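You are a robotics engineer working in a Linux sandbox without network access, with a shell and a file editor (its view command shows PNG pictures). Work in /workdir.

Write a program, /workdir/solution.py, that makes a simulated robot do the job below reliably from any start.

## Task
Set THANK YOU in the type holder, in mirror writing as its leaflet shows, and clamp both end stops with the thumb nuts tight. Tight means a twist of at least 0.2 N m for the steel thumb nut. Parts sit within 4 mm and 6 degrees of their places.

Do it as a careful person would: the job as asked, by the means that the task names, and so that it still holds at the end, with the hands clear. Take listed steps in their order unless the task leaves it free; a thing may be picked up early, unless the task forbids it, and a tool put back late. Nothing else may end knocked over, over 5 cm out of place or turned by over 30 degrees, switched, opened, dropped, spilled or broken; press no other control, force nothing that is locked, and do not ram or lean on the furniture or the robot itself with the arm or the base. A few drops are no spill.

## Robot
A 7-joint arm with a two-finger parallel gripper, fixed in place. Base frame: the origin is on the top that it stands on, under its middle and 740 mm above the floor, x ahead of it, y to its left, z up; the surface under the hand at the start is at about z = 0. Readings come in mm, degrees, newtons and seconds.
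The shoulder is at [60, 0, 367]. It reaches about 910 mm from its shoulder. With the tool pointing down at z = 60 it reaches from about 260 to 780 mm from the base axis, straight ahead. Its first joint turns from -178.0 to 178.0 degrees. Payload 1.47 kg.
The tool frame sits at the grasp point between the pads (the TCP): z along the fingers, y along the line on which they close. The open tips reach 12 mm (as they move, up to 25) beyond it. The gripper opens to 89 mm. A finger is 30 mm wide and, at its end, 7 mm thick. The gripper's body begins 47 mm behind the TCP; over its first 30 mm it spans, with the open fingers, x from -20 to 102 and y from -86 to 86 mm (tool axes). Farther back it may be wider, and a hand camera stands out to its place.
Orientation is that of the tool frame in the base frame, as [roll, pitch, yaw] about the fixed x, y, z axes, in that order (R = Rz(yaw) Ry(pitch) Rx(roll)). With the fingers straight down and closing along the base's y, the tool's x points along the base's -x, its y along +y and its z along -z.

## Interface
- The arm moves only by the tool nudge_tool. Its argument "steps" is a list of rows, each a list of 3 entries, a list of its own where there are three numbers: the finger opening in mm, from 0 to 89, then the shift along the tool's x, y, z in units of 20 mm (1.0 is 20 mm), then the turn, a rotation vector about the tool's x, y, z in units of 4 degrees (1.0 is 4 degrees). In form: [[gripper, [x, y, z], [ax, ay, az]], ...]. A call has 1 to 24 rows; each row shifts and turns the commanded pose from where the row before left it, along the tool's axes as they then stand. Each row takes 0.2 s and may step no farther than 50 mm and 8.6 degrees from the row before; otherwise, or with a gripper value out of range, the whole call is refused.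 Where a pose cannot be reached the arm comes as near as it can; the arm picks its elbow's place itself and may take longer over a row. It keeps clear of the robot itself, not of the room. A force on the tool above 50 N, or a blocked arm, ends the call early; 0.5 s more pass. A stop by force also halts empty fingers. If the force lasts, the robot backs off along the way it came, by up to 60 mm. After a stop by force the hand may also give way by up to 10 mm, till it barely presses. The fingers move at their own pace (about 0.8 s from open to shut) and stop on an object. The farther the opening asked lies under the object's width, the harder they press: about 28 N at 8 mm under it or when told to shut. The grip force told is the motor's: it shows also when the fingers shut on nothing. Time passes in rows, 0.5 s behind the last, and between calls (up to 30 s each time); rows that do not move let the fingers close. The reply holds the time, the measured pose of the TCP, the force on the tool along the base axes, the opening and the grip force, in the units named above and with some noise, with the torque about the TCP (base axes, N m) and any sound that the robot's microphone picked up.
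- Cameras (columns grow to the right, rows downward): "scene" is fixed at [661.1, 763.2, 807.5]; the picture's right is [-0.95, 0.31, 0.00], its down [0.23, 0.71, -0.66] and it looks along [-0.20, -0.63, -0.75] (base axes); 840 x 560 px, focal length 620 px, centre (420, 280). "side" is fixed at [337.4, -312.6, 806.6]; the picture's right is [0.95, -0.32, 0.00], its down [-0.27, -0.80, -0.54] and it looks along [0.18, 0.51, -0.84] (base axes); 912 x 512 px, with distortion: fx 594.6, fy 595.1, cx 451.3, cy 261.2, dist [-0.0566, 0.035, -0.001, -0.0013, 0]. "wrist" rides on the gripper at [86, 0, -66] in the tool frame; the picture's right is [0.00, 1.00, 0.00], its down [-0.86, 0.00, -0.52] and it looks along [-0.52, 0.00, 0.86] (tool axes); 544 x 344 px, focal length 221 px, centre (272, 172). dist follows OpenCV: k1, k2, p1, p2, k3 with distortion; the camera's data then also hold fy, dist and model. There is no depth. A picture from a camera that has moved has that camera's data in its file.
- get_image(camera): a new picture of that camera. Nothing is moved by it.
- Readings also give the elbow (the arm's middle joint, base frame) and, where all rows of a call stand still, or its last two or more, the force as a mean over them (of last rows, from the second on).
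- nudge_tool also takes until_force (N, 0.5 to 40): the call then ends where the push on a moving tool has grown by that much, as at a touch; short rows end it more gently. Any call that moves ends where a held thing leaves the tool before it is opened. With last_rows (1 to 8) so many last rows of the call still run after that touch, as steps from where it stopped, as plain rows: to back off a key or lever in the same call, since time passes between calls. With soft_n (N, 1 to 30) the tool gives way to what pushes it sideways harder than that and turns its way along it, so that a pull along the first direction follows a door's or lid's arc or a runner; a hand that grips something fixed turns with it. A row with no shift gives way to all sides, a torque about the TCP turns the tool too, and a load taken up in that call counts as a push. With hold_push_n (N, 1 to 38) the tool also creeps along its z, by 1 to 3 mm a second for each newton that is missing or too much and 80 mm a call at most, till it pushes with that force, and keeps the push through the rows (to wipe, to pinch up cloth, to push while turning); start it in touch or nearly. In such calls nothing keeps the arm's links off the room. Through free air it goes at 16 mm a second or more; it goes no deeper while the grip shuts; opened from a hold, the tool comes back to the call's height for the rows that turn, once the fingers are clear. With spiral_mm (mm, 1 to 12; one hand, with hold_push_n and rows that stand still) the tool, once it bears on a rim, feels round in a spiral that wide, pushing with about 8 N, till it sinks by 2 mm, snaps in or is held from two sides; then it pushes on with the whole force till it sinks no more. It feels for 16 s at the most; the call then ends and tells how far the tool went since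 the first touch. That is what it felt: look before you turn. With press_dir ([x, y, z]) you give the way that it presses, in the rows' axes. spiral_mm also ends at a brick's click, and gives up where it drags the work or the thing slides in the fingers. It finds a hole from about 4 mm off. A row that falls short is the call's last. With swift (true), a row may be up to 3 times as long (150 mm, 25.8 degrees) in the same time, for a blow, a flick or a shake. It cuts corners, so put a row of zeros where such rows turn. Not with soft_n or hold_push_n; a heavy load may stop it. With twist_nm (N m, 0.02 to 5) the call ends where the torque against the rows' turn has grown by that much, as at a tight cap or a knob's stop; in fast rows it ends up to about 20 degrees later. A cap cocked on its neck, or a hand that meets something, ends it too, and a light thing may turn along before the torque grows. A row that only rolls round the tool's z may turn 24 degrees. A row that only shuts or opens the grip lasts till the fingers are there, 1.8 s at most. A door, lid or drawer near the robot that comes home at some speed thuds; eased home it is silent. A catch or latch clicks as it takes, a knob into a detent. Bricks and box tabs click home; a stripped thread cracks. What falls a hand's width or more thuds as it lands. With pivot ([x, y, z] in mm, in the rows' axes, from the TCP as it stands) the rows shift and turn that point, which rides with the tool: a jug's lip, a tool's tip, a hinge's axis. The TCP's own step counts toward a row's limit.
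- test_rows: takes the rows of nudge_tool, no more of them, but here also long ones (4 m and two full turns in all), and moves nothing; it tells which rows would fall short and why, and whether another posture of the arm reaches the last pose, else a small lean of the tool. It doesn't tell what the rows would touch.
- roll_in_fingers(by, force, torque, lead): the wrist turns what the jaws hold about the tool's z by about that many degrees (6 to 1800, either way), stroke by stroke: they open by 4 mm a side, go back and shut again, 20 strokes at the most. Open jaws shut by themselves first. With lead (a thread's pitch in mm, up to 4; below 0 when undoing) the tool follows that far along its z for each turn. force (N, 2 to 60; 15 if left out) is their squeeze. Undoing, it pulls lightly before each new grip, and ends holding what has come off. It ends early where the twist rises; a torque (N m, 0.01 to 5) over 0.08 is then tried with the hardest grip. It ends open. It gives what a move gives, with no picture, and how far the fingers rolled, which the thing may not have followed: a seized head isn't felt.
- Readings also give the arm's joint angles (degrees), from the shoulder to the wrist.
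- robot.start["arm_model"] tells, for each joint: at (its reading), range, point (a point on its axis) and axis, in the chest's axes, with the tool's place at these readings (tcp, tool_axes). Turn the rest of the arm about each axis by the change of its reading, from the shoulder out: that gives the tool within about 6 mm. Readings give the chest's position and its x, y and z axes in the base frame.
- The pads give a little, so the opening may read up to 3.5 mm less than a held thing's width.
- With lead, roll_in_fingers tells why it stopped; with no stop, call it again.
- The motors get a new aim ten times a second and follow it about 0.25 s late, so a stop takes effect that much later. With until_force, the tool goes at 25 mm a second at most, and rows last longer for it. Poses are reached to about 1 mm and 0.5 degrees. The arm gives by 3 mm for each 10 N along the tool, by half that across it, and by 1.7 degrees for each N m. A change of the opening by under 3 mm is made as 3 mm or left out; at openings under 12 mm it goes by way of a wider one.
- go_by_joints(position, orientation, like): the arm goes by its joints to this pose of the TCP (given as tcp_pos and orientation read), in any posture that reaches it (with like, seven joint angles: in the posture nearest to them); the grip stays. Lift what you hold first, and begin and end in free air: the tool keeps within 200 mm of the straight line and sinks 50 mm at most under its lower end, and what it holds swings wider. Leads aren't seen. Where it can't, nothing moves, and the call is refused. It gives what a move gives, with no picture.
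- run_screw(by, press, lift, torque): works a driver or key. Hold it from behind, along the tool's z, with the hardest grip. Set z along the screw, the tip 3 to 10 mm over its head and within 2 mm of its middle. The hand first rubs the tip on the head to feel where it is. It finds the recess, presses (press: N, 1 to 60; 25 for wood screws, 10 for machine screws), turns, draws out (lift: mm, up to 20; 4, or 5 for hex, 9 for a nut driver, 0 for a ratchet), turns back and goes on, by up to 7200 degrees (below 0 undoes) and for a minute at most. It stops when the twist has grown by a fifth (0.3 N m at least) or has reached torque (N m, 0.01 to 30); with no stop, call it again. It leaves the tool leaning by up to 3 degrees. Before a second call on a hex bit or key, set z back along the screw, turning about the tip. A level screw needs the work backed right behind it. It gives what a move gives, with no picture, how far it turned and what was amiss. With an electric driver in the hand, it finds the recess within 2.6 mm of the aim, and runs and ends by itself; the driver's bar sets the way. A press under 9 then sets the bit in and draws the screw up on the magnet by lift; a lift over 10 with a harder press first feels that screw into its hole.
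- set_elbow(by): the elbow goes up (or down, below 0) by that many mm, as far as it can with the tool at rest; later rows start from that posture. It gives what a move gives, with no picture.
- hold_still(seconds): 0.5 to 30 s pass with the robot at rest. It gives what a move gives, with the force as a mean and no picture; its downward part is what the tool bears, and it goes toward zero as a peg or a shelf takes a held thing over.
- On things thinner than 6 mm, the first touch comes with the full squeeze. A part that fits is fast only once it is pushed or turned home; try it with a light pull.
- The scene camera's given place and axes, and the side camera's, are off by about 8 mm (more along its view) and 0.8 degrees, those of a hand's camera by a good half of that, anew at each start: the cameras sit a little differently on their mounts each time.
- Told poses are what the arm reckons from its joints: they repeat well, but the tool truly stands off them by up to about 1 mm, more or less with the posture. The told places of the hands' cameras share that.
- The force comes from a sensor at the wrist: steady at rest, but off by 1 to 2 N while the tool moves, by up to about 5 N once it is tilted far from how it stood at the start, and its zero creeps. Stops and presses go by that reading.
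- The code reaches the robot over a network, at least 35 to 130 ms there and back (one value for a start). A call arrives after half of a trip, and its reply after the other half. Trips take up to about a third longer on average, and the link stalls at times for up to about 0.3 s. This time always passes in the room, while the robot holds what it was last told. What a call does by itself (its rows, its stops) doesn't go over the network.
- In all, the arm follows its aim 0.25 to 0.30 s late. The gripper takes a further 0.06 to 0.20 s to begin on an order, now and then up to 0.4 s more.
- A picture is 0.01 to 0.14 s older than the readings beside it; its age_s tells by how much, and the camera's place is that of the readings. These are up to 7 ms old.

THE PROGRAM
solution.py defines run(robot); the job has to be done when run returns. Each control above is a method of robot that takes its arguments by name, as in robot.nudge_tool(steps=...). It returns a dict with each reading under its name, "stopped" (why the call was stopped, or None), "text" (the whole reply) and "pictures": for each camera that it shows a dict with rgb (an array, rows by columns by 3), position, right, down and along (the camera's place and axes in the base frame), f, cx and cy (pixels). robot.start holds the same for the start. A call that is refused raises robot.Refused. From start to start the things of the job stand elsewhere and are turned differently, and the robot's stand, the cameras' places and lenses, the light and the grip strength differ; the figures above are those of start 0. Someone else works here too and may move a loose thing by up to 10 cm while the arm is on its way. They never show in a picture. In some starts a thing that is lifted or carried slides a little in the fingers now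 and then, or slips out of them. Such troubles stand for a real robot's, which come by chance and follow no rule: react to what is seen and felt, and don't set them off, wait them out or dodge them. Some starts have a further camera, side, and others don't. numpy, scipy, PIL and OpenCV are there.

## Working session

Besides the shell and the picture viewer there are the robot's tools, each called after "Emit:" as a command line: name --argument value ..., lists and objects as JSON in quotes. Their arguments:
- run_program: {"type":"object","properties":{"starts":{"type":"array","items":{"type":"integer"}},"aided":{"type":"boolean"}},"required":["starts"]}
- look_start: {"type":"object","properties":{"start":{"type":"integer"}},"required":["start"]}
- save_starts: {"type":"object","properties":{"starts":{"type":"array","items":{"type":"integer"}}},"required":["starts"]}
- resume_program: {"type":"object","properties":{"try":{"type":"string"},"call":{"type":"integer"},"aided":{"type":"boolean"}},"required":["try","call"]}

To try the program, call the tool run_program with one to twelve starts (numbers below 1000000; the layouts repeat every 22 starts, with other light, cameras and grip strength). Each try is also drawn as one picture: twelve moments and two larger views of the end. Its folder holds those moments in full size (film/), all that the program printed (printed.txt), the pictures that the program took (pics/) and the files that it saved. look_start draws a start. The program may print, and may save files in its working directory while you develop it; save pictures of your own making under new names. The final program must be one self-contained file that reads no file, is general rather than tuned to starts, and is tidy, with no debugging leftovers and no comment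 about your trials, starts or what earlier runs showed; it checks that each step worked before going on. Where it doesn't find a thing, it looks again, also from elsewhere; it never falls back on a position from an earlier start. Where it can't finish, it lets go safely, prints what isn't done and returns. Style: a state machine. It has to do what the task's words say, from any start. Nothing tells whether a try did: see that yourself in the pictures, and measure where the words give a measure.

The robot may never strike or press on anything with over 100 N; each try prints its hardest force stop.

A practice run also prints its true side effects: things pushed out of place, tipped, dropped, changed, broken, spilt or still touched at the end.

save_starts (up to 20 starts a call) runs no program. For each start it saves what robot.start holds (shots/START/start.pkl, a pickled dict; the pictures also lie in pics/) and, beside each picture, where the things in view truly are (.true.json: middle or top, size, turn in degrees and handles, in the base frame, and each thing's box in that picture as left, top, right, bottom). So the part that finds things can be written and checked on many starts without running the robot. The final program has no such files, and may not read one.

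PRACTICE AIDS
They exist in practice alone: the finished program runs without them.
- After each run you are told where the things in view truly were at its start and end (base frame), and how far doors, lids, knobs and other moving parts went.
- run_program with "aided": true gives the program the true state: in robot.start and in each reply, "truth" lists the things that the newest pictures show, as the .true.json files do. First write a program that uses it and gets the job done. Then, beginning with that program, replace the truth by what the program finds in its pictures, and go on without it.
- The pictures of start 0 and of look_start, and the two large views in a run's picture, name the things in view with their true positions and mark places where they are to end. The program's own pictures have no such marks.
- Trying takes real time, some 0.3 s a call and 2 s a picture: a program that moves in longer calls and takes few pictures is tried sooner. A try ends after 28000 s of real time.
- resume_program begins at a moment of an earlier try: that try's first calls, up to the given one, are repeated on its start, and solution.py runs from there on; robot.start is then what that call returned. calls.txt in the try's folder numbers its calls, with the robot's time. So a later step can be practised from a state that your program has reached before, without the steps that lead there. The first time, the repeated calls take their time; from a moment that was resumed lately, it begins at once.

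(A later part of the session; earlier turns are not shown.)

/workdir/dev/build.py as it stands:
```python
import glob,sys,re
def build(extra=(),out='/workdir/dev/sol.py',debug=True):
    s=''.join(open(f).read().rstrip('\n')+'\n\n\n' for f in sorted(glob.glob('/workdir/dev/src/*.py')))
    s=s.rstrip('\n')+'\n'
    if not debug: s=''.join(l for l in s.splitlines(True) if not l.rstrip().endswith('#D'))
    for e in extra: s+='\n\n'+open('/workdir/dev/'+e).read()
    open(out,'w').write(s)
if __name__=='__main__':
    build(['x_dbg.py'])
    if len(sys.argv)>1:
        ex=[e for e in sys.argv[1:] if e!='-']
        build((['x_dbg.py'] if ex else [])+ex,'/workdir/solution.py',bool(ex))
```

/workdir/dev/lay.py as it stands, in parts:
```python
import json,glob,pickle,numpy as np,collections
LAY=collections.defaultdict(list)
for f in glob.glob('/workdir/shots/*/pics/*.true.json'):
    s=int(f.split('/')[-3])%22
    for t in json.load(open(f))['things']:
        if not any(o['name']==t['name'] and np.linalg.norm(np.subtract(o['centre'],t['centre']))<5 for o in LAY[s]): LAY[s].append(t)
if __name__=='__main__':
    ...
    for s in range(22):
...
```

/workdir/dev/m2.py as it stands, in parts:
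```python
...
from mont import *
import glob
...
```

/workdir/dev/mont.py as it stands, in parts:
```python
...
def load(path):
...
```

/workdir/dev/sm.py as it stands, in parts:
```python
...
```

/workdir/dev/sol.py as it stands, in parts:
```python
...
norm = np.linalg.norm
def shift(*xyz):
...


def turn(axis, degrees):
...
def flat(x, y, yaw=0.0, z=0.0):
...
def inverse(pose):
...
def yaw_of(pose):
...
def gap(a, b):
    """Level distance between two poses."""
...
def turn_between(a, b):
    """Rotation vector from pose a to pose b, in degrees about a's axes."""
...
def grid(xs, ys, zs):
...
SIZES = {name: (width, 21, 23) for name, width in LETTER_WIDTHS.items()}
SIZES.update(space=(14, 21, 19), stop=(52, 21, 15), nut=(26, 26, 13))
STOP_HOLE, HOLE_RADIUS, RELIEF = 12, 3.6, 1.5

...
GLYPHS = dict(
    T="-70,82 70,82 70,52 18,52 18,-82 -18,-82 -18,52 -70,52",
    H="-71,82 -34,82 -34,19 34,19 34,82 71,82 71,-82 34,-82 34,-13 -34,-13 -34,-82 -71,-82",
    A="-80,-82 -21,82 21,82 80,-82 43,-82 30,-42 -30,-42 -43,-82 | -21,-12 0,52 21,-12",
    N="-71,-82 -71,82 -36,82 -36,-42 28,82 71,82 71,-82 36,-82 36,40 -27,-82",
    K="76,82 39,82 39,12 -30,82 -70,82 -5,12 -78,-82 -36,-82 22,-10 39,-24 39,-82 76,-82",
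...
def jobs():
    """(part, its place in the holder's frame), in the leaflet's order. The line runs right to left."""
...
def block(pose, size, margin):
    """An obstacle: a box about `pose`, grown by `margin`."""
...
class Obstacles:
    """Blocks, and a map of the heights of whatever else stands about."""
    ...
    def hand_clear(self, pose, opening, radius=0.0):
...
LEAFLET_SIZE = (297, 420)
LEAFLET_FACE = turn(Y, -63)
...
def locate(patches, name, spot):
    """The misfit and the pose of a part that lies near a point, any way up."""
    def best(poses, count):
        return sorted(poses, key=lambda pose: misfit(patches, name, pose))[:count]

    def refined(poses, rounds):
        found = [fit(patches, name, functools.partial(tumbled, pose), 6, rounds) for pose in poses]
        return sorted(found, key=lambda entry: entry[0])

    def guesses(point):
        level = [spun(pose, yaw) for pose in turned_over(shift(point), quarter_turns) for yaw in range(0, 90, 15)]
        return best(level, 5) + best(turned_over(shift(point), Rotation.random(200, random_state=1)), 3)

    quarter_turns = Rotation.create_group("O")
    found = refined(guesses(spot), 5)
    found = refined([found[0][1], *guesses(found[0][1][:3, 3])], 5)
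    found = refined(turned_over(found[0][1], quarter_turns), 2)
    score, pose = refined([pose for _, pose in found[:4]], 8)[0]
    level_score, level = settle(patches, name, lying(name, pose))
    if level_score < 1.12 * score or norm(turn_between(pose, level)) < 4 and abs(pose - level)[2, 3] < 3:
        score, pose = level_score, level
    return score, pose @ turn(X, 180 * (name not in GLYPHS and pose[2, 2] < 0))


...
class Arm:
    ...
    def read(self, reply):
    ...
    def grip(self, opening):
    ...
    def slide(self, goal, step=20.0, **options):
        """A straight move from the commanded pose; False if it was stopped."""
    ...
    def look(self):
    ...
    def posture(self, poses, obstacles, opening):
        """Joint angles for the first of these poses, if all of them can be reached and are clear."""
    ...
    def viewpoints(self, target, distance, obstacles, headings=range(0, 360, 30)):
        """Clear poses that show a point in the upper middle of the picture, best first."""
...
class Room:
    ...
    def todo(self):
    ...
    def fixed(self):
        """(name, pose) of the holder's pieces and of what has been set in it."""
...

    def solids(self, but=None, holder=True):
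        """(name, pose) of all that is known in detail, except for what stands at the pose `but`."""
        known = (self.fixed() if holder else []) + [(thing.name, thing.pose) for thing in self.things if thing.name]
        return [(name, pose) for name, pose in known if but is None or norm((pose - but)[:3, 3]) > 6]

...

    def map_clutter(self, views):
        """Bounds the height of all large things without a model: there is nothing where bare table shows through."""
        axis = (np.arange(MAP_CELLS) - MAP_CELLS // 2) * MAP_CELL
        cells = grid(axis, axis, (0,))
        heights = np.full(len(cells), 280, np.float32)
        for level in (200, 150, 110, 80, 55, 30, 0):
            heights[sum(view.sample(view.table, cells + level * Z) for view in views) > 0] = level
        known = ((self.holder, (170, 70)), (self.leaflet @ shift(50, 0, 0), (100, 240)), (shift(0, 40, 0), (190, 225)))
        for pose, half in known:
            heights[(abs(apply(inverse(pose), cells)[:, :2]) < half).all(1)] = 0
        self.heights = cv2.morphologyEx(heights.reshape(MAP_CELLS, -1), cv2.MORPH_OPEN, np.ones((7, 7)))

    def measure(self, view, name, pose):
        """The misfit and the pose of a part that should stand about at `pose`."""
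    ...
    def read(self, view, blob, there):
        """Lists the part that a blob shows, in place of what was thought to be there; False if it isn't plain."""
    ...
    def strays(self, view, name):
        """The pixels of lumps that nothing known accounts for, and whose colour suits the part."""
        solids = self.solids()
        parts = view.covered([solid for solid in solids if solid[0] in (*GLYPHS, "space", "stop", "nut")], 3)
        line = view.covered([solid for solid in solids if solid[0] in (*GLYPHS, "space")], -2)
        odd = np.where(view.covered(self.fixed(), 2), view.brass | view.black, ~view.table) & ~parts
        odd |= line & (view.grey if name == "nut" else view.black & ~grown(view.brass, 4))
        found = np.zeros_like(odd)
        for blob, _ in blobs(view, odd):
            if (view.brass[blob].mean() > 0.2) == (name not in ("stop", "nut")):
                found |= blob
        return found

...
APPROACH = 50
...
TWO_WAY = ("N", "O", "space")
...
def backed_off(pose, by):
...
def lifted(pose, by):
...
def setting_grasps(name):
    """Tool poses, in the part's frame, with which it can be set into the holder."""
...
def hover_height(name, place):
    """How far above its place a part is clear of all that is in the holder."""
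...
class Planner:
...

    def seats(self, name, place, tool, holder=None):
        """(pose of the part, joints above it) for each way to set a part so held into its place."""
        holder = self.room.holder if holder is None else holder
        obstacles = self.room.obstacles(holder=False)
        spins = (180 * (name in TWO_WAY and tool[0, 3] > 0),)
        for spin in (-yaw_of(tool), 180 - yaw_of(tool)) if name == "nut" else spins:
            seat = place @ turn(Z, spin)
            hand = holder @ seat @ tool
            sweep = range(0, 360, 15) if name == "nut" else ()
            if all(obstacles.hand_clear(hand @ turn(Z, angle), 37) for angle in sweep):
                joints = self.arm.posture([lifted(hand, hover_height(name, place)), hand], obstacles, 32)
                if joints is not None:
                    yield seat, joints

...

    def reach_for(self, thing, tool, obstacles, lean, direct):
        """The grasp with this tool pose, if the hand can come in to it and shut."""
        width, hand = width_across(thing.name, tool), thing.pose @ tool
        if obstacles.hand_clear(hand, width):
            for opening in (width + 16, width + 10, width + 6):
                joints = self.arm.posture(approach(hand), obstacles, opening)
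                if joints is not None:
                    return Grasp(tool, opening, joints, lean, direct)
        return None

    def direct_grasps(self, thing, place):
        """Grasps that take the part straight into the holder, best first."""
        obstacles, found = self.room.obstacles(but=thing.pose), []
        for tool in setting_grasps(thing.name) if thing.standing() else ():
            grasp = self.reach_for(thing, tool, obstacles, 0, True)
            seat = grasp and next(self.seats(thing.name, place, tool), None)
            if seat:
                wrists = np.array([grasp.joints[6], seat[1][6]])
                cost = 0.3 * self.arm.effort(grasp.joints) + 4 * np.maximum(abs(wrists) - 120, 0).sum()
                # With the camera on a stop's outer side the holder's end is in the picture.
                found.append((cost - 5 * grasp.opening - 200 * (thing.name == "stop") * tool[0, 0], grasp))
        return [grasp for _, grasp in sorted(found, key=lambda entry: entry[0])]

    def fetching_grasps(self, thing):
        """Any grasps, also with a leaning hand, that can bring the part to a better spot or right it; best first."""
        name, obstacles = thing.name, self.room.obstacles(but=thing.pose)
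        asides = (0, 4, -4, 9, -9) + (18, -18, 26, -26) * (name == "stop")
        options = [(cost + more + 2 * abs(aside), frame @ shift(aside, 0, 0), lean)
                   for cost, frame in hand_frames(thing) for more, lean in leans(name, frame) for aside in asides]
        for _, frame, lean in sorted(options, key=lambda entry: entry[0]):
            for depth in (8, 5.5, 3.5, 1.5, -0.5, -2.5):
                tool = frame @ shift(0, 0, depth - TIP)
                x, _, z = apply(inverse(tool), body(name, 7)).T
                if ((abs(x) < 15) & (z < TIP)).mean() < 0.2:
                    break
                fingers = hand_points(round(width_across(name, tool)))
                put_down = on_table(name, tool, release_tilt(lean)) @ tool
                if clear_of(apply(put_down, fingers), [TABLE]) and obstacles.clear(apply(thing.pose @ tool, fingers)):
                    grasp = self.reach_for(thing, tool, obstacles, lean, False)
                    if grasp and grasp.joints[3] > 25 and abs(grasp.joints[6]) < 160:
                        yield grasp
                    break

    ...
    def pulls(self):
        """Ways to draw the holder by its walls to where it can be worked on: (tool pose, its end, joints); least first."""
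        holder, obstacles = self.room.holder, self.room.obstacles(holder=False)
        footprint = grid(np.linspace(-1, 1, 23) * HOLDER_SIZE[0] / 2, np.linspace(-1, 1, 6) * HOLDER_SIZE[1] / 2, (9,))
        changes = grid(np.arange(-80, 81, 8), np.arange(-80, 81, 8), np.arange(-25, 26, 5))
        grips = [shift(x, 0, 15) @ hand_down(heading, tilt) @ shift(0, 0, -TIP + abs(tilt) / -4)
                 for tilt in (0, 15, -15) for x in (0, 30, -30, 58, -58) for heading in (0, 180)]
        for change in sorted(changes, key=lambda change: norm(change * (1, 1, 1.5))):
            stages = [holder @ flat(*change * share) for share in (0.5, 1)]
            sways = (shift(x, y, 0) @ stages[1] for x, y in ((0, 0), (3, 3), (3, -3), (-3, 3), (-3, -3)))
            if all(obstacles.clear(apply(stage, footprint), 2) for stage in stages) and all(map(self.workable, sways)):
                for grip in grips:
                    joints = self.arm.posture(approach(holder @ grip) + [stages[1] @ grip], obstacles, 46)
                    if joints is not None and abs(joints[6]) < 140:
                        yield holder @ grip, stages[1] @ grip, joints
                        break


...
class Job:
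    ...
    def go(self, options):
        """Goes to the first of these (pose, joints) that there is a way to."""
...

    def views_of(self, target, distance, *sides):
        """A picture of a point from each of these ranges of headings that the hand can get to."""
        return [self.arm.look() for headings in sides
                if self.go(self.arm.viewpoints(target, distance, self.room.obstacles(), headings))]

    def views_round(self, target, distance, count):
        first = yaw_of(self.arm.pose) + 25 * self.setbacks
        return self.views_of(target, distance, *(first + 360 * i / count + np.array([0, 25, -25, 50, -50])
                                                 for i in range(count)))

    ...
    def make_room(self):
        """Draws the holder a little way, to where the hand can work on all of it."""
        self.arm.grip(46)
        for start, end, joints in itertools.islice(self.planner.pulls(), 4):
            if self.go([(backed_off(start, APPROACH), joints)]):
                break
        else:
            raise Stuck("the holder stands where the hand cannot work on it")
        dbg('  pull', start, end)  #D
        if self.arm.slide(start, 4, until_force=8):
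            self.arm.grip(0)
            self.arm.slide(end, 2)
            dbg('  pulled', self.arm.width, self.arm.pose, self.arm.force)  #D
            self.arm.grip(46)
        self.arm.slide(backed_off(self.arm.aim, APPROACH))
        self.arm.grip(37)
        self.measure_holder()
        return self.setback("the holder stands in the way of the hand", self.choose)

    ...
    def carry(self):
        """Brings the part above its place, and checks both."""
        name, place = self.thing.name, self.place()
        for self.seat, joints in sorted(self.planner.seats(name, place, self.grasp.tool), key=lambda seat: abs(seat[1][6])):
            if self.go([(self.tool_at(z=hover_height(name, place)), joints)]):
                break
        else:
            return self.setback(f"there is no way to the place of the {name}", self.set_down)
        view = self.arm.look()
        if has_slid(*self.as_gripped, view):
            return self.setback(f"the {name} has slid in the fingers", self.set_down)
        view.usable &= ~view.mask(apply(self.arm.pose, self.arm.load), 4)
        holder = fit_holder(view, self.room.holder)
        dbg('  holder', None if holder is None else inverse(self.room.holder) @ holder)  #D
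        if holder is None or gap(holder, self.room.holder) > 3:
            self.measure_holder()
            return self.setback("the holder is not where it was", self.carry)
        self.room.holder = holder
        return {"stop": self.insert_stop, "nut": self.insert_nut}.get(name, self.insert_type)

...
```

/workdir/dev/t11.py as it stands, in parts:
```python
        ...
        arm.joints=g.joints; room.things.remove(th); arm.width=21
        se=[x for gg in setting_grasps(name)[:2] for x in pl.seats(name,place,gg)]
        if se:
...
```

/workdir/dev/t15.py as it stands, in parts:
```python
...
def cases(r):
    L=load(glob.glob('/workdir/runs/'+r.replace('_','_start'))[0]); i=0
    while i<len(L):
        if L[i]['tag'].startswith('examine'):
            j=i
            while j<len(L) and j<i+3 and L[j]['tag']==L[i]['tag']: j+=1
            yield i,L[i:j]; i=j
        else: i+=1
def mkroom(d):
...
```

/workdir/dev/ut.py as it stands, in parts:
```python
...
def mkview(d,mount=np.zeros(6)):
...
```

View /workdir/dev/a.png

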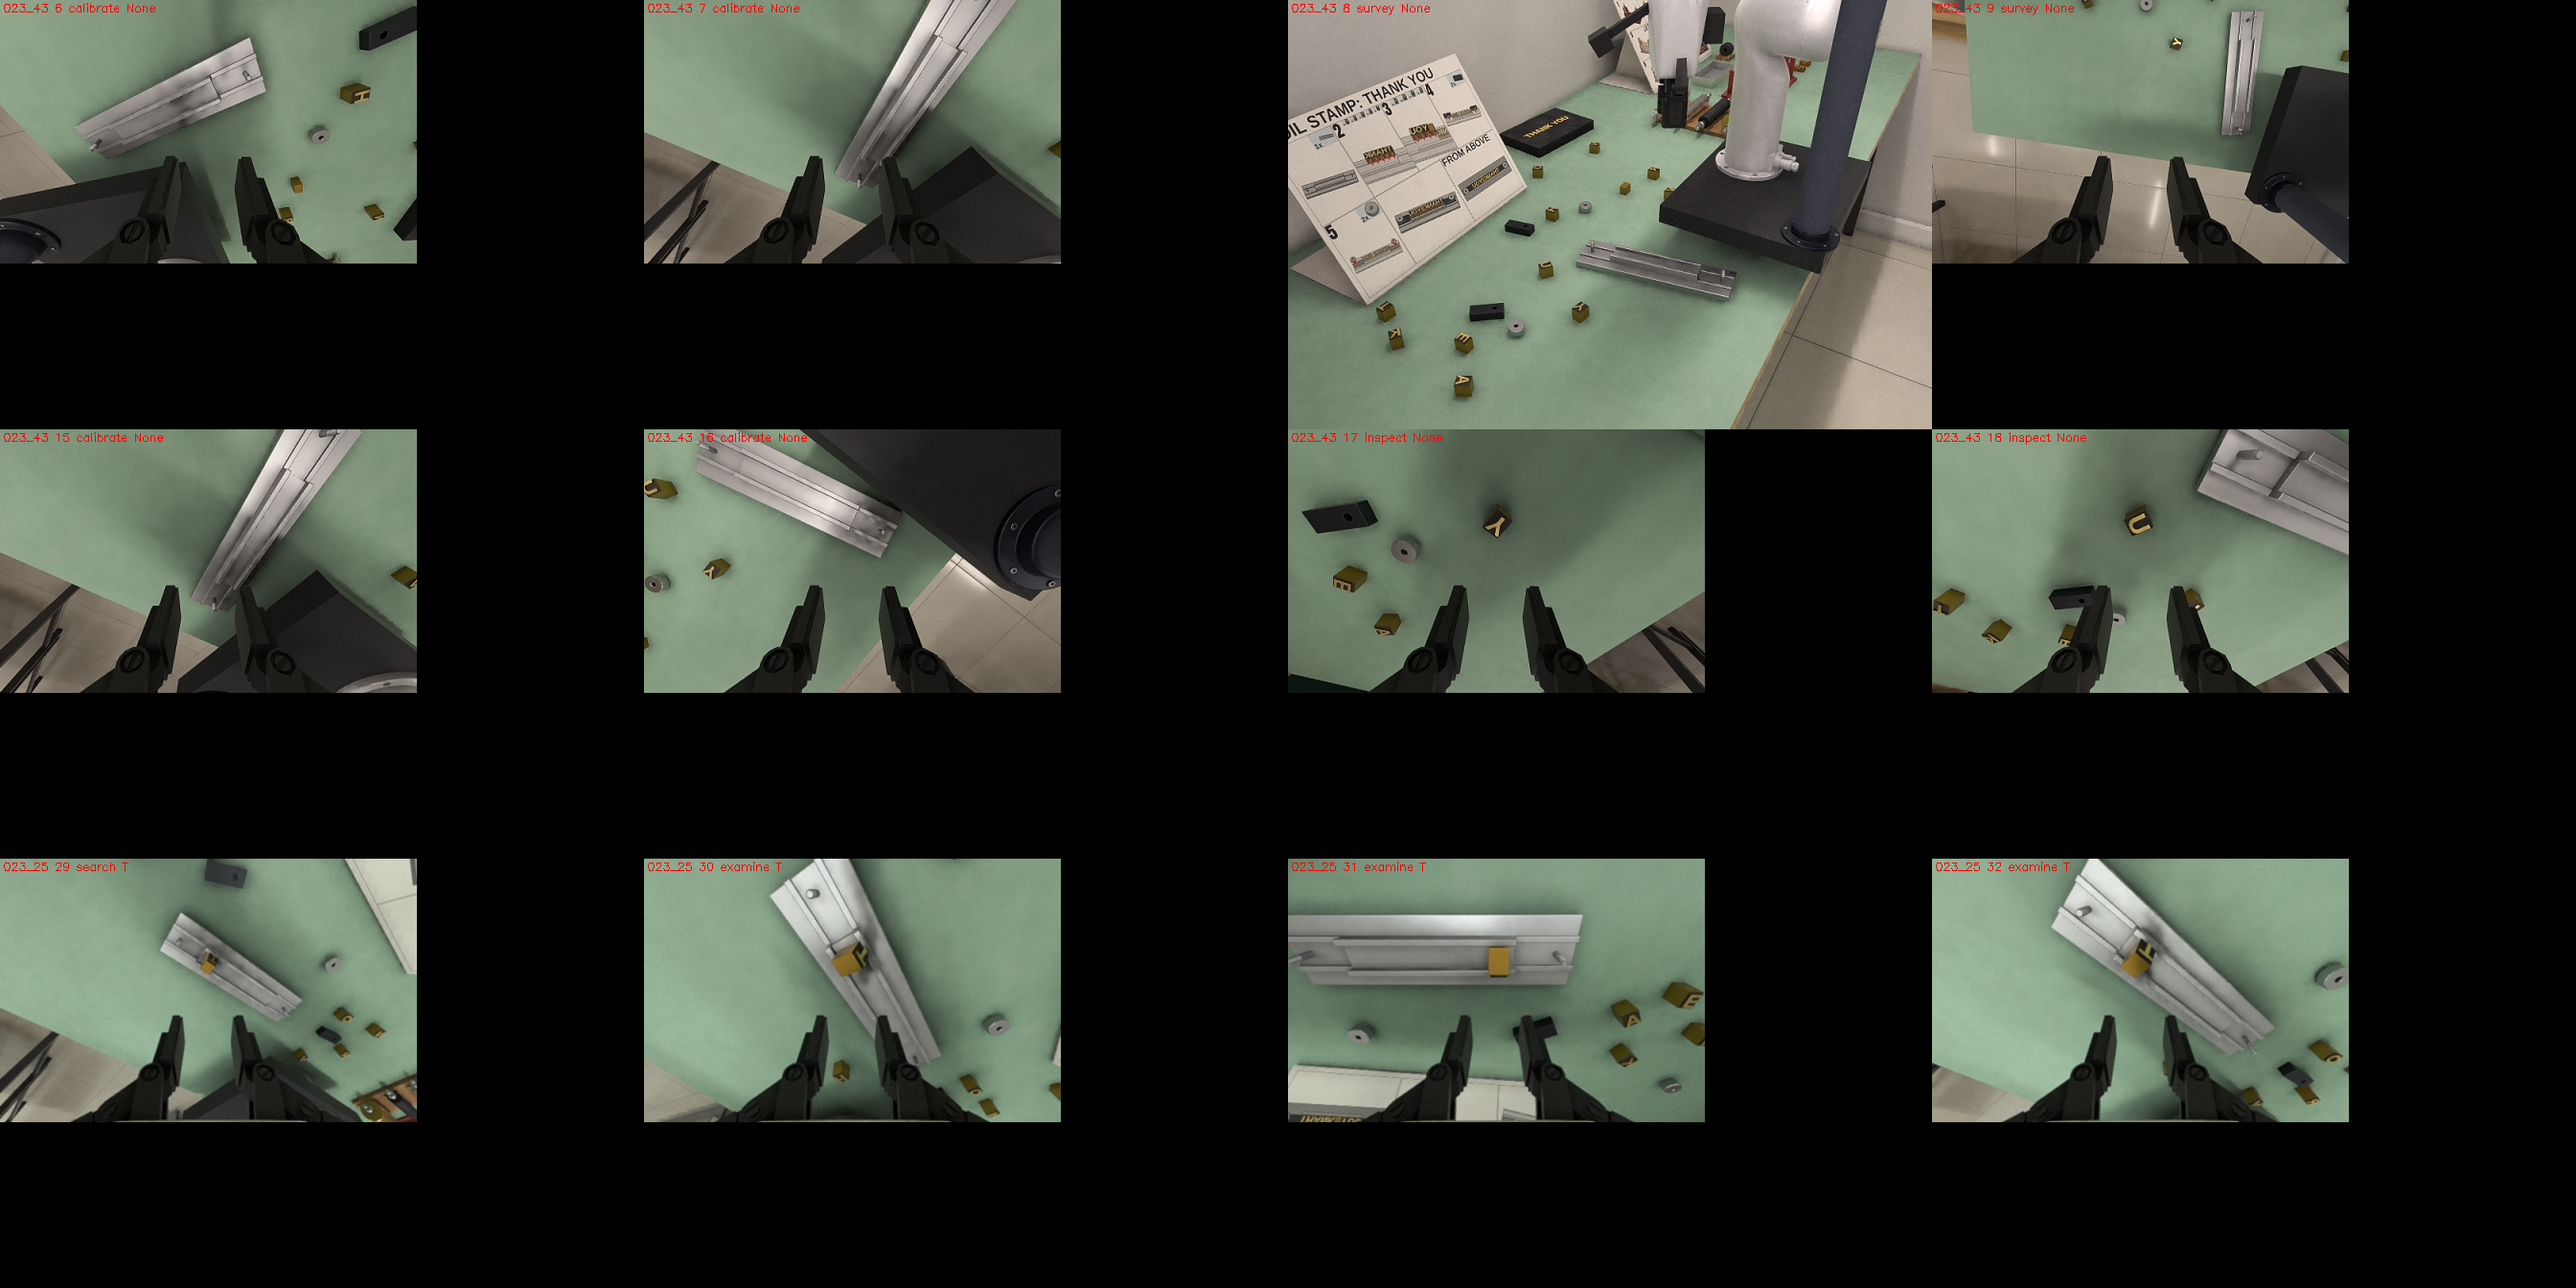

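```bash
cd /workdir && cat > dev/ed.py <<'EOF'
def sub(f,a,b):
    import glob
    f=glob.glob(f'/workdir/dev/src/{f}*')[0] if isinstance(f,int) else f
    s=open(f).read(); assert s.count(a)==1,(f,a,s.count(a)); open(f,'w').write(s.replace(a,b))
def between(f,a,b,new):
    import glob
    f=glob.glob(f'/workdir/dev/src/{f}*')[0] if isinstance(f,int) else f
    s=open(f).read(); i=s.index(a); j=s.index(b,i) if b else len(s); open(f,'w').write(s[:i]+new+s[j:])
EOF
cd dev && python3 - <<'EOF'
from ed import *
sub(70,'''        changes = grid(np.arange(-80, 81, 8), np.arange(-80, 81, 8), np.arange(-25, 26, 5))
''','''        changes = grid(np.arange(-80, 81, 8), np.arange(-80, 81, 8), np.arange(-25, 26, 5))
        # The fingers can turn the holder only while it slides.
        changes = changes[norm(changes[:, :2], axis=1) > np.maximum(3 * abs(changes[:, 2]), 10)]
''')
sub(70,'((0, 0), (3, 3), (3, -3), (-3, 3), (-3, -3))','((0, 0), (4, 4), (4, -4), (-4, 4), (-4, -4))')
between(70,'    def seats(self','    def reach_for','''    def seats(self, name, place, tool, holder, obstacles):
        """(pose of the part, joints above it) for each way to set a part so held into its place."""
        spins = (180 * (name in TWO_WAY and tool[0, 3] > 0),)
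        for spin in (-yaw_of(tool), 180 - yaw_of(tool)) if name == "nut" else spins:
            seat = place @ turn(Z, spin)
            hand = holder @ seat @ tool
            sweep = range(0, 360, 15) if name == "nut" else ()
            if all(obstacles.hand_clear(hand @ turn(Z, angle), 37) for angle in sweep):
                joints = self.arm.posture([lifted(hand, hover_height(name, place)), hand], obstacles, 32)
                if joints is not None:
                    yield seat, joints

    def workable(self, holder):
        """True if all the rest can be set with the holder standing so."""
        obstacles = self.room.obstacles([])
        return all(any(any(self.seats(name, place, tool, holder, obstacles)) for tool in setting_grasps(name)[:2])
                   for name, place in self.room.todo()[::-1])

''')
sub(70,'''        obstacles, found = self.room.obstacles(but=thing.pose), []
''','''        obstacles, found = self.room.obstacles(self.room.solids(but=thing.pose)), []
''')
sub(70,'next(self.seats(thing.name, place, tool), None)','next(self.seats(thing.name, place, tool, self.room.holder, self.room.obstacles([])), None)')
sub(70,'name, obstacles = thing.name, self.room.obstacles(but=thing.pose)','name, obstacles = thing.name, self.room.obstacles(self.room.solids(but=thing.pose))')
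sub(70,'holder, obstacles = self.room.holder, self.room.obstacles(holder=False)','holder, obstacles = self.room.holder, self.room.obstacles(self.room.loose())')
between(65,'    def solids(self','    def map_clutter','''    def loose(self):
        return [(thing.name, thing.pose) for thing in self.things if thing.name]

    def solids(self, but=None):
        """(name, pose) of all that is known in detail, except for the part that stands at the pose `but`."""
        return [(name, pose) for name, pose in self.fixed() + self.loose()
                if but is None or name not in PARTS or norm((pose - but)[:3, 3]) > 6]

    def obstacles(self, solids=None):
        """What the hand must not touch; of the known solids all, or those given."""
        length, width = LEAFLET_SIZE
        blocks = [block(self.leaflet @ LEAFLET_FACE @ shift(length / 2, 0, -15), (length, width, 30), 10),
                  block(self.leaflet @ shift(700, 0, 500), (1000, 4000, 2000), 5)]
        blocks += [block(flat(*thing.pose[:2, 3]), (0, 0, 10), 20) for thing in self.things if thing.name is None]
        blocks += [block(pose, SIZES[name], 2) for name, pose in (self.solids() if solids is None else solids)]
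        return Obstacles(blocks, self.heights)

''')
sub(65,'if solid[0] in (*GLYPHS, "space", "stop", "nut")]','if solid[0] in PARTS]')
sub(20,'STOP_HOLE, HOLE_RADIUS','PARTS = tuple(SIZES)\nSTOP_HOLE, HOLE_RADIUS')
sub(80,'''        for self.seat, joints in sorted(self.planner.seats(name, place, self.grasp.tool), key=lambda seat: abs(seat[1][6])):
''','''        seats = self.planner.seats(name, place, self.grasp.tool, self.room.holder, self.room.obstacles([]))
        for self.seat, joints in sorted(seats, key=lambda seat: abs(seat[1][6])):
''')
sub(80,'''            self.arm.slide(end, 2)
''','''            self.arm.slide(end, 2)
            for _ in range(2):
                self.arm.slide(shift((end - self.arm.pose)[:2, 3], 0) @ self.arm.aim, 2)
''')
sub(80,'''            self.arm.grip(46)
        self.arm.slide(backed_off(self.arm.aim, APPROACH))''','''            self.arm.slide(self.arm.pose, 2)
            self.arm.grip(46)
        self.arm.slide(backed_off(self.arm.aim, APPROACH))''')
between(80,'    def views_of(','    def views_round','''    def views_of(self, target, distance, *sides):
        """A picture of a point from each of these ranges of headings that the hand can get to."""
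        obstacles, views = self.room.obstacles(), []
        for headings in sides:
            if any(self.go(self.arm.viewpoints(target, distance + more, obstacles, headings)) for more in (0, 35, 70)):
                views.append(self.arm.look())
        return views

''')
sub(55,'norm(turn_between(pose, level)) < 4 and abs(pose - level)[2, 3] < 3:','norm(turn_between(pose, level)) < 10 and abs(pose - level)[2, 3] < 4:')
sub('t11.py','pl.seats(name,place,gg)','pl.seats(name,place,gg,room.holder,room.obstacles([]))')
EOF
cd .. && python3 dev/build.py x_tap.py; python3 dev/t11.py "(3,5,11,21)"
```

```text
3 PULL [ 0. 16.  5.] at [  0.   0. 180.] 1s H:t0s0o16 Y:t15s0o16 stop:t-15s0o16 nut:t-25s0o16 5
5 PULL [-16.   0.   5.] at [  0.   0. 180.] 1s H:t-15s0o16 space:t-15s0o16 Y:t-25s0o16 3
11 PULL [-16.  -0.   5.] at [  0.   0. 180.] 0s H:t-35s0o16 space:t-15s0o16 3
21 PULL [ -0. -32. -10.] at [-58.   0.   0.] 1s 3
```

Emit:
run_program --starts '[25,27,43]' --aided true

```text
start 25: the program ran to its end; ended at 725 s after 499 calls; force stops 0; side effects: none; picture: runs/024_start25/film.png
truly, at the start (base frame, mm): type holder middle [190.0, 350.0, 19.0], turned -90.0 degrees; letter t type middle [91.0, 392.0, 12.0], turned 174.0 degrees; letter h type middle [101.0, 249.0, 12.0], turned -169.0 degrees; letter a type middle [250.0, 566.0, 12.0], turned 126.0 degrees; letter n type middle [298.0, 36.0, 12.0], turned 110.0 degrees; letter k type middle [321.0, 598.0, 12.0], turned 60.0 degrees; brass space middle [411.0, 37.0, 10.0], turned 2.0 degrees; letter y type middle [69.0, 749.0, 12.0], turned 32.0 degrees; letter o type middle [274.0, 128.0, 12.0], turned -160.0 degrees; letter u type middle [274.0, 676.0, 12.0], turned -91.0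 degrees; black end stop middle [291.0, 467.0, 8.0], turned -61.0 degrees; black end stop middle [226.0, 95.0, 8.0], turned -79.0 degrees; steel thumb nut middle [392.0, 717.0, 7.0], turned 36.0 degrees; steel thumb nut middle [317.0, 245.0, 7.0], turned -17.0 degrees; letter v type middle [150.0, 90.0, 12.0], turned -90.0 degrees; letter e type middle [220.0, 615.0, 12.0], turned -87.0 degrees
truly, at the end (base frame, mm): type holder middle [205.0, 349.0, 19.0], turned -85.0 degrees; letter t type middle [200.0, 417.0, 32.0], turned 95.0 degrees; letter h type middle [201.0, 400.0, 32.0], turned 95.0 degrees; letter a type middle [202.0, 383.0, 32.0], turned 95.0 degrees; letter n type middle [204.0, 366.0, 32.0], turned 95.0 degrees; letter k type middle [205.0, 349.0, 32.0], turned 95.0 degrees; brass space middle [206.0, 333.0, 30.0], turned -85.0 degrees; letter y type middle [208.0, 318.0, 32.0], turned 95.0 degrees; letter o type middle [209.0, 300.0, 32.0], turned -85.0 degrees; letter u type middle [211.0, 281.0, 32.0], turned 94.0 degrees; black end stop middle [214.0, 246.0, 19.0], turned -85.0 degrees; black end stop middle [197.0, 451.0, 19.0], turned 95.0 degrees; steel thumb nut middle [215.0, 235.0, 33.0], turned 69.0 degrees; steel thumb nut middle [195.0, 463.0, 33.0], turned 131.0 degrees; type leaflet middle [498.0, 330.0, 133.0], turned -92.0 degrees; letter v type middle [150.0, 90.0, 12.0], turned -90.0 degrees
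THANK YOU is set and both end stops are clamped.
amined H <100.3 301.4 11.5|-169.9> [0.00 -0.00 1.00] 0.26 3
! 5 the space lies awkwardly
! examined space <400.2 24.5 9.5|31.3> [-0.00 -0.00 1.00] 0.16 3
! 6 the Y lies awkwardly
! examined Y <74.7 600.7 11.5|31.2> [-0.00 -0.00 1.00] 0.26 3
! 9 the stop lies awkwardly
! examined stop <299.8 149.8 7.5|-79.5> [-0.00 -0.00 1.00] 0.27 3
! felt stop [-1.94 -0.44 -0.15] stopped in row 4: it sank and bears again, or is held from two sides; the commanded pose is now the measured one
! felt stop [-0.27 0.26 0.24] stopped in row 4: it sank and bears again, or is held from two sides; the commanded pose is now the measured one
! felt nut [-0.86 0.64 5.60] stopped in row 4: it sank and bears again, or is held from two sides; the commanded pose is now the measured one
! 12 the nut lies awkwardly
! examined nut <324.9 550.6 6.5|-62.2> [0.00 0.00 1.00] 0.38 3
END clock 725.40 calls 499 pics 99 cpu 34.08

start 27: the program ran to its end; ended at 681 s after 468 calls; force stops 0; side effects: none; picture: runs/024_start27/film.png
truly, at the start (base frame, mm): type holder middle [358.0, 41.0, 19.0], turned -143.0 degrees; letter t type middle [324.0, 213.0, 12.0], turned 165.0 degrees; letter h type middle [188.0, -146.0, 12.0], turned 171.0 degrees; letter a type middle [504.0, 263.0, 12.0], turned -18.0 degrees; letter n type middle [162.0, -290.0, 12.0], turned 33.0 degrees; letter k type middle [354.0, 248.0, 12.0], turned -47.0 degrees; brass space middle [209.0, 116.0, 10.0], turned 27.0 degrees; letter y type middle [191.0, 34.0, 12.0], turned -26.0 degrees; letter o type middle [259.0, -172.0, 12.0], turned 24.0 degrees; letter u type middle [438.0, -58.0, 12.0], turned 139.0 degrees; black end stop middle [462.0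, 14.0, 8.0], turned 69.0 degrees; black end stop middle [339.0, -245.0, 8.0], turned -109.0 degrees; steel thumb nut middle [357.0, 348.0, 7.0], turned -169.0 degrees; steel thumb nut middle [188.0, -252.0, 7.0], turned 49.0 degrees
truly, at the end (base frame, mm): type holder middle [367.0, 29.0, 19.0], turned -137.0 degrees; letter t type middle [416.0, 75.0, 32.0], turned 43.0 degrees; letter h type middle [404.0, 64.0, 32.0], turned 43.0 degrees; letter a type middle [392.0, 52.0, 32.0], turned 43.0 degrees; letter n type middle [379.0, 40.0, 32.0], turned 43.0 degrees; letter k type middle [366.0, 29.0, 32.0], turned 43.0 degrees; brass space middle [355.0, 18.0, 30.0], turned 43.0 degrees; letter y type middle [343.0, 7.0, 32.0], turned 43.0 degrees; letter o type middle [330.0, -5.0, 32.0], turned 43.0 degrees; letter u type middle [317.0, -17.0, 32.0], turned 43.0 degrees; black end stop middle [442.0, 98.0, 19.0], turned 43.0 degrees; black end stop middle [291.0, -41.0, 19.0], turned -137.0 degrees; steel thumb nut middle [282.0, -49.0, 33.0], turned 76.0 degrees; steel thumb nut middle [451.0, 106.0, 33.0], turned -98.0 degrees; type leaflet middle [620.0, -111.0, 133.0], turned -139.0 degrees; letter v type middle [134.0, -78.0, 12.0], turned -135.0 degrees
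THANK YOU is set and both end stops are clamped.
! 0 the holder stands in the way of the hand
! 1 the H lies awkwardly
! examined H <324.4 -150.9 11.5|171.6> [-0.00 -0.00 1.00] 0.19 3
! 5 the space lies awkwardly
! examined space <299.6 150.0 9.5|26.8> [-0.00 0.00 1.00] 0.15 3
! 6 the Y lies awkwardly
! examined Y <301.3 150.9 11.5|-25.3> [-0.00 0.00 1.00] 0.25 3
! felt stop [-1.72 0.19 0.03] stopped in row 4: it sank and bears again, or is held from two sides; the commanded pose is now the measured one
! felt stop [-1.62 -0.15 -0.32] stopped in row 4: it sank and bears again, or is held from two sides; the commanded pose is now the measured one
! felt nut [-0.11 0.00 5.30] stopped in row 4: it sank and bears again, or is held from two sides; the commanded pose is now the measured one
END clock 680.60 calls 468 pics 91 cpu 26.36

start 43: the program ran to its end; ended at 694 s after 452 calls; force stops 0; side effects: none; picture: runs/024_start43/film.png
truly, at the start (base frame, mm): type holder middle [117.0, 264.0, 19.0], turned -169.0 degrees; letter t type middle [419.0, 578.0, 12.0], turned -4.0 degrees; letter h type middle [362.0, 224.0, 12.0], turned -87.0 degrees; letter a type middle [216.0, 622.0, 12.0], turned 120.0 degrees; letter n type middle [444.0, -56.0, 12.0], turned -75.0 degrees; letter k type middle [360.0, 610.0, 12.0], turned -124.0 degrees; brass space middle [291.0, 65.0, 10.0], turned -180.0 degrees; letter y type middle [163.0, 423.0, 12.0], turned -8.0 degrees; letter o type middle [487.0, 105.0, 12.0], turned 119.0 degrees; letter u type middle [270.0, 368.0, 12.0], turned 146.0 degrees; black end stop middle [288.0, 495.0, 8.0], turned -141.0 degrees; black end stop middle [390.0, 289.0, 8.0], turned -169.0 degrees; steel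 thumb nut middle [227.0, 499.0, 7.0], turned 161.0 degrees; steel thumb nut middle [325.0, 164.0, 7.0], turned 108.0 degrees; type leaflet middle [564.0, 372.0, 133.0], turned -88.0 degrees; stamped proof lid middle [590.0, -70.0, 13.0], turned -96.0 degrees
truly, at the end (base frame, mm): type holder middle [120.0, 307.0, 19.0], turned -172.0 degrees; letter t type middle [187.0, 316.0, 32.0], turned 8.0 degrees; letter h type middle [171.0, 314.0, 32.0], turned 8.0 degrees; letter a type middle [154.0, 311.0, 32.0], turned 8.0 degrees; letter n type middle [137.0, 309.0, 32.0], turned 8.0 degrees; letter k type middle [120.0, 307.0, 32.0], turned 8.0 degrees; brass space middle [104.0, 305.0, 30.0], turned -173.0 degrees; letter y type middle [89.0, 303.0, 32.0], turned 7.0 degrees; letter o type middle [70.0, 301.0, 32.0], turned 8.0 degrees; letter u type middle [53.0, 298.0, 32.0], turned 7.0 degrees; black end stop middle [222.0, 320.0, 19.0], turned 8.0 degrees; black end stop middle [18.0, 294.0, 19.0], turned -173.0 degrees; steel thumb nut middle [234.0, 322.0, 33.0], turned 11.0 degrees; steel thumb nut middle [7.0, 292.0, 33.0], turned 134.0 degrees; letter e type middle [270.0, 565.0, 12.0], turned -87.0 degrees; letter r type middle [270.0, -20.0, 12.0], turned -90.0 degrees
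THANK YOU is set and both end stops are clamped.
! 0 the holder stands in the way of the hand
! 0 the holder stands in the way of the hand
! felt O [-3.45 0.21 0.63] None
! felt stop [-1.42 -0.54 -0.32] stopped in row 4: it sank and bears again, or is held from two sides; the commanded pose is now the measured one
! felt stop [-0.57 0.06 -0.08] stopped in row 4: it sank and bears again, or is held from two sides; the commanded pose is now the measured one
! felt nut [-0.22 -0.33 5.70] stopped in row 4: it sank and bears again, or is held from two sides; the commanded pose is now the measured one
END clock 693.70 calls 452 pics 82 cpu 16.87
```

```bash
cd /workdir && python3 dev/sm.py 022_start0 023_start33 024; for s in 25 27 43; do echo == $s; grep -E "pull|anew|calibrated|REFUS|proof|checked" runs/024_start$s/dbg.txt | cut -c1-110 | tr '\n' ';' | sed 's/  */ /g'; echo; done
```

```text
022_start0 worst 1.4
023_start33 worst 1.7
024_start25 worst 1.4
024_start27 worst 1.3
024_start43 worst 1.4
== 25
 calibrated [0.67 -2.91 -13.39 0.15 0.08 0.17] <189.9 349.9 0.0|89.9> 0.16 4; pull <189.9 349.9 40.6|89.9> <205.9 349.9 40.6|94.9>; pulled 33.50 <205.5 348.7 38.8|95.1> [-11.10 -5.30 0.60]; holder anew True <206.3 349.0 0.0|95.0>; checked T 0.29 <0.0 -0.4 0.0|0.1>; checked H 0.36 <-0.2 0.6 0.0|0.0>; checked A 0.44 <0.8 -0.1 0.0|-0.6>; checked N 0.53 <0.8 0.0 0.0|0.1>; checked K 0.52 <0.6 -0.3 0.0|-0.2>; checked space 0.69 <1.2 -0.6 0.0|0.3>; checked Y 0.32 <1.2 0.1 0.0|-0.1>; checked O 0.57 <0.7 -0.2 0.0|-0.5>; checked U 0.46 <0.7 -0.3 0.0|-1.0>; checked stop 0.48 <-0.6 -0.6 0.0|0.4>; checked stop 0.51 <-0.5 -0.0 0.0|0.1>; proof 0.30 1 8.30; proof 0.30 2 14.90; checked nut 0.61 <-0.2 -0.2 0.0|0.0>; proof 0.30 1 13.00; proof 0.30 2 8.40; checked nut 0.60 <-0.0 -0.2 0.0|0.0>;
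== 27
 calibrated [-6.38 -4.94 -6.15 0.09 0.55 -0.92] <357.0 41.2 0.0|37.6> 0.13 4; pull <357.0 41.2 40.6|37.6> <366.8 28.5 40.6|42.6>; pulled 33.60 <365.7 27.9 39.1|42.7> [-11.60 4.30 0.30]; holder anew True <366.3 28.4 0.0|43.0>; checked T 0.28 <0.3 0.5 0.0|0.3>; checked H 0.34 <-0.3 0.3 0.0|0.2>; checked A 0.48 <0.9 0.4 0.0|0.3>; checked N 0.51 <0.5 0.6 0.0|0.5>; checked K 0.52 <1.1 0.5 0.0|0.2>; REFUSED go_by_joints it found no way there; nothing moved; checked space 0.68 <1.1 -0.0 0.0|0.2>; checked Y 0.33 <0.9 0.2 0.0|0.4>; checked O 0.38 <-0.1 -0.1 0.0|0.6>; checked U 0.32 <-0.2 0.5 0.0|0.0>; checked stop 0.46 <-1.6 0.3 0.0|0.5>; checked stop 0.51 <-0.8 0.1 0.0|-0.1>; proof 0.30 1 33.60; proof 0.30 2 10.60; checked nut 0.72 <-0.3 -0.3 0.0|0.0>; proof 0.30 1 13.20; proof 0.30 2 10.40; checked nut 0.80 <0.4 -0.7 0.0|0.0>;
== 43
 calibrated [-0.92 -0.81 9.07 -0.20 0.27 -0.75] <116.9 264.5 0.0|10.6> 0.12 3; pull <173.9 275.1 40.6|10.6> <176.9 298.0 40.6|0.6>; pulled 36.30 <176.4 298.0 38.6|2.2> [-4.10 -10.40 0.30]; holder anew True <115.1 290.4 0.0|6.6>; pull <144.9 293.9 40.6|6.6> <151.0 310.7 40.6|6.6>; pulled 33.60 <151.5 311.8 38.6|7.4> [-2.50 -9.10 0.40]; holder anew True <120.0 307.5 0.0|7.6>; checked T 0.37 <-0.2 -0.2 0.0|-0.0>; checked H 0.39 <0.2 -0.0 0.0|-0.4>; checked A 0.54 <0.8 -0.4 0.0|-0.4>; checked N 0.67 <0.4 -0.4 0.0|0.7>; checked K 0.51 <-0.1 0.1 0.0|0.5>; checked space 0.70 <0.7 0.3 0.0|0.0>; checked Y 0.40 <0.6 -0.1 0.0|0.3>; checked O 0.60 <-0.5 0.2 0.0|-1.0>; checked U 0.44 <0.2 0.4 0.0|-0.5>; checked stop 0.64 <-1.1 -0.1 0.0|-0.3>; checked stop 0.64 <0.1 0.1 0.0|-0.0>; proof 0.30 1 24.40; proof 0.30 2 2.10; checked nut 0.75 <-0.9 -0.8 0.0|-0.0>; proof 0.30 0 41.10; proof 0.30 1 8.80; proof 0.30 2 15.40; checked nut 0.59 <-0.8 -0.2 0.0|0.0>;
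```

```bash
cd /workdir && cat > dev/t17.py <<'EOF'
from t15 import *
R=collections.defaultdict(list); J=list(jobs())
for r in sys.argv[1:]:
    L=load(glob.glob('/workdir/runs/'+r.replace('_','_start'))[0])
    for i,d in enumerate(L):
        st=d['tag'].split()[0]
        if st not in('check','finish'): continue
        v=mkview(d,d['mount']); room=mkroom(d); n=d['built']
        def m(name,place):
            s,p=room.measure(v,name,room.holder@place); return s,gap(p,room.holder@place),abs(yaw_of(inverse(room.holder@place)@p))
        kind=lambda name: name if len(name)>1 else 'L'
        if st=='finish':
            for name,place in J: R['final',kind(name)].append(m(name,place))
            continue
        name,place=J[n]; R['ok',kind(name)].append(m(name,place))
        if len(name)==1:
            if name not in 'HNO': R['upside','L'].append(m(name,place@turn(Z,180)))
            R['wrong','L'].append(m('R',place))
        room.built=J[:n+1]
        if n<8: R['absent',kind(J[n+1][0])].append(m(*J[n+1]))
        if n in(9,10):
            k=min(J[11:],key=lambda e:gap(e[1],place)); R['absent','nut'].append(m(*k))
        if n==8: R['absent','stop'].append(m(*J[10]))
        if n>10: room.built=J[:n]; R['high','nut'].append(m(name,place@shift(0,0,-5)))
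for k in sorted(R):
    a=np.array(R[k]); print(k,len(a),'misfit',np.percentile(a[:,0],[0,50,100]),'gap',np.percentile(a[:,1],[0,50,100]),'yaw',np.percentile(a[:,2],[0,50,100]))
EOF
python3 dev/t17.py 022_0 023_33 024_25 024_27 024_43 2>&1 | grep -v Warn; python3 - <<'EOF'
import sys; sys.path.insert(0,'dev')
from ut import *
L=pickle.load(open('runs/024_start27/log.pkl','rb')); print([i for i,d in enumerate(L) if d['tag'].split()[0] in('check','finish')])
EOF
```

```text
('absent', 'L') 35 misfit [0.78 0.94 1.18] gap [0.16 0.89 3.23] yaw [0.01 0.45 3.85]
('absent', 'nut') 10 misfit [2.03 2.2  2.64] gap [1.44 3.42 5.2 ] yaw [0. 0. 0.]
('absent', 'space') 5 misfit [0.99 0.99 1.08] gap [2.96 5.18 7.78] yaw [ 0.34  2.37 10.79]
('absent', 'stop') 5 misfit [0.91 0.99 1.12] gap [1.97 2.67 3.34] yaw [0.31 1.35 3.82]
('final', 'L') 40 misfit [0.28 0.39 0.68] gap [0.06 0.64 2.03] yaw [0.   0.24 3.39]
('final', 'nut') 10 misfit [0.68 0.76 0.88] gap [0.57 0.91 1.97] yaw [0. 0. 0.]
('final', 'space') 5 misfit [0.47 0.6  0.63] gap [0.28 0.57 1.65] yaw [0.13 0.53 0.91]
('final', 'stop') 10 misfit [0.65 0.79 0.88] gap [0.72 2.31 4.99] yaw [0.05 0.48 1.61]
('high', 'nut') 10 misfit [0.51 0.77 0.92] gap [1.56 2.33 3.77] yaw [0. 0. 0.]
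('ok', 'L') 40 misfit [0.28 0.42 0.67] gap [0.13 0.65 1.76] yaw [0.03 0.3  0.99]
('ok', 'nut') 10 misfit [0.59 0.68 0.8 ] gap [0.19 0.73 1.15] yaw [0. 0. 0.]
('ok', 'space') 5 misfit [0.52 0.68 0.7 ] gap [0.27 0.91 1.32] yaw [0.03 0.27 0.71]
('ok', 'stop') 10 misfit [0.46 0.52 0.64] gap [0.11 0.76 1.64] yaw [0.03 0.36 0.87]
('upside', 'L') 25 misfit [0.64 0.88 0.96] gap [0.3  1.09 2.15] yaw [ 0.01  1.92 11.01]
('wrong', 'L') 40 misfit [0.67 0.86 0.98] gap [0.27 0.89 2.24] yaw [0.01 1.72 6.89]
[26, 35, 39, 43, 47, 56, 65, 69, 73, 77, 81, 85, 89, 90]
```

```bash
cd /workdir && python3 dev/m2.py 4 1.6 "(130,60,410,260)" 024_27:26,43,56,73,77,81,85,89 024_43:45,60,76,80 && python3 -c "
import cv2; a=cv2.imread('dev/a.png'); print(a.shape)"
```

```text
(960, 1792, 3)
```

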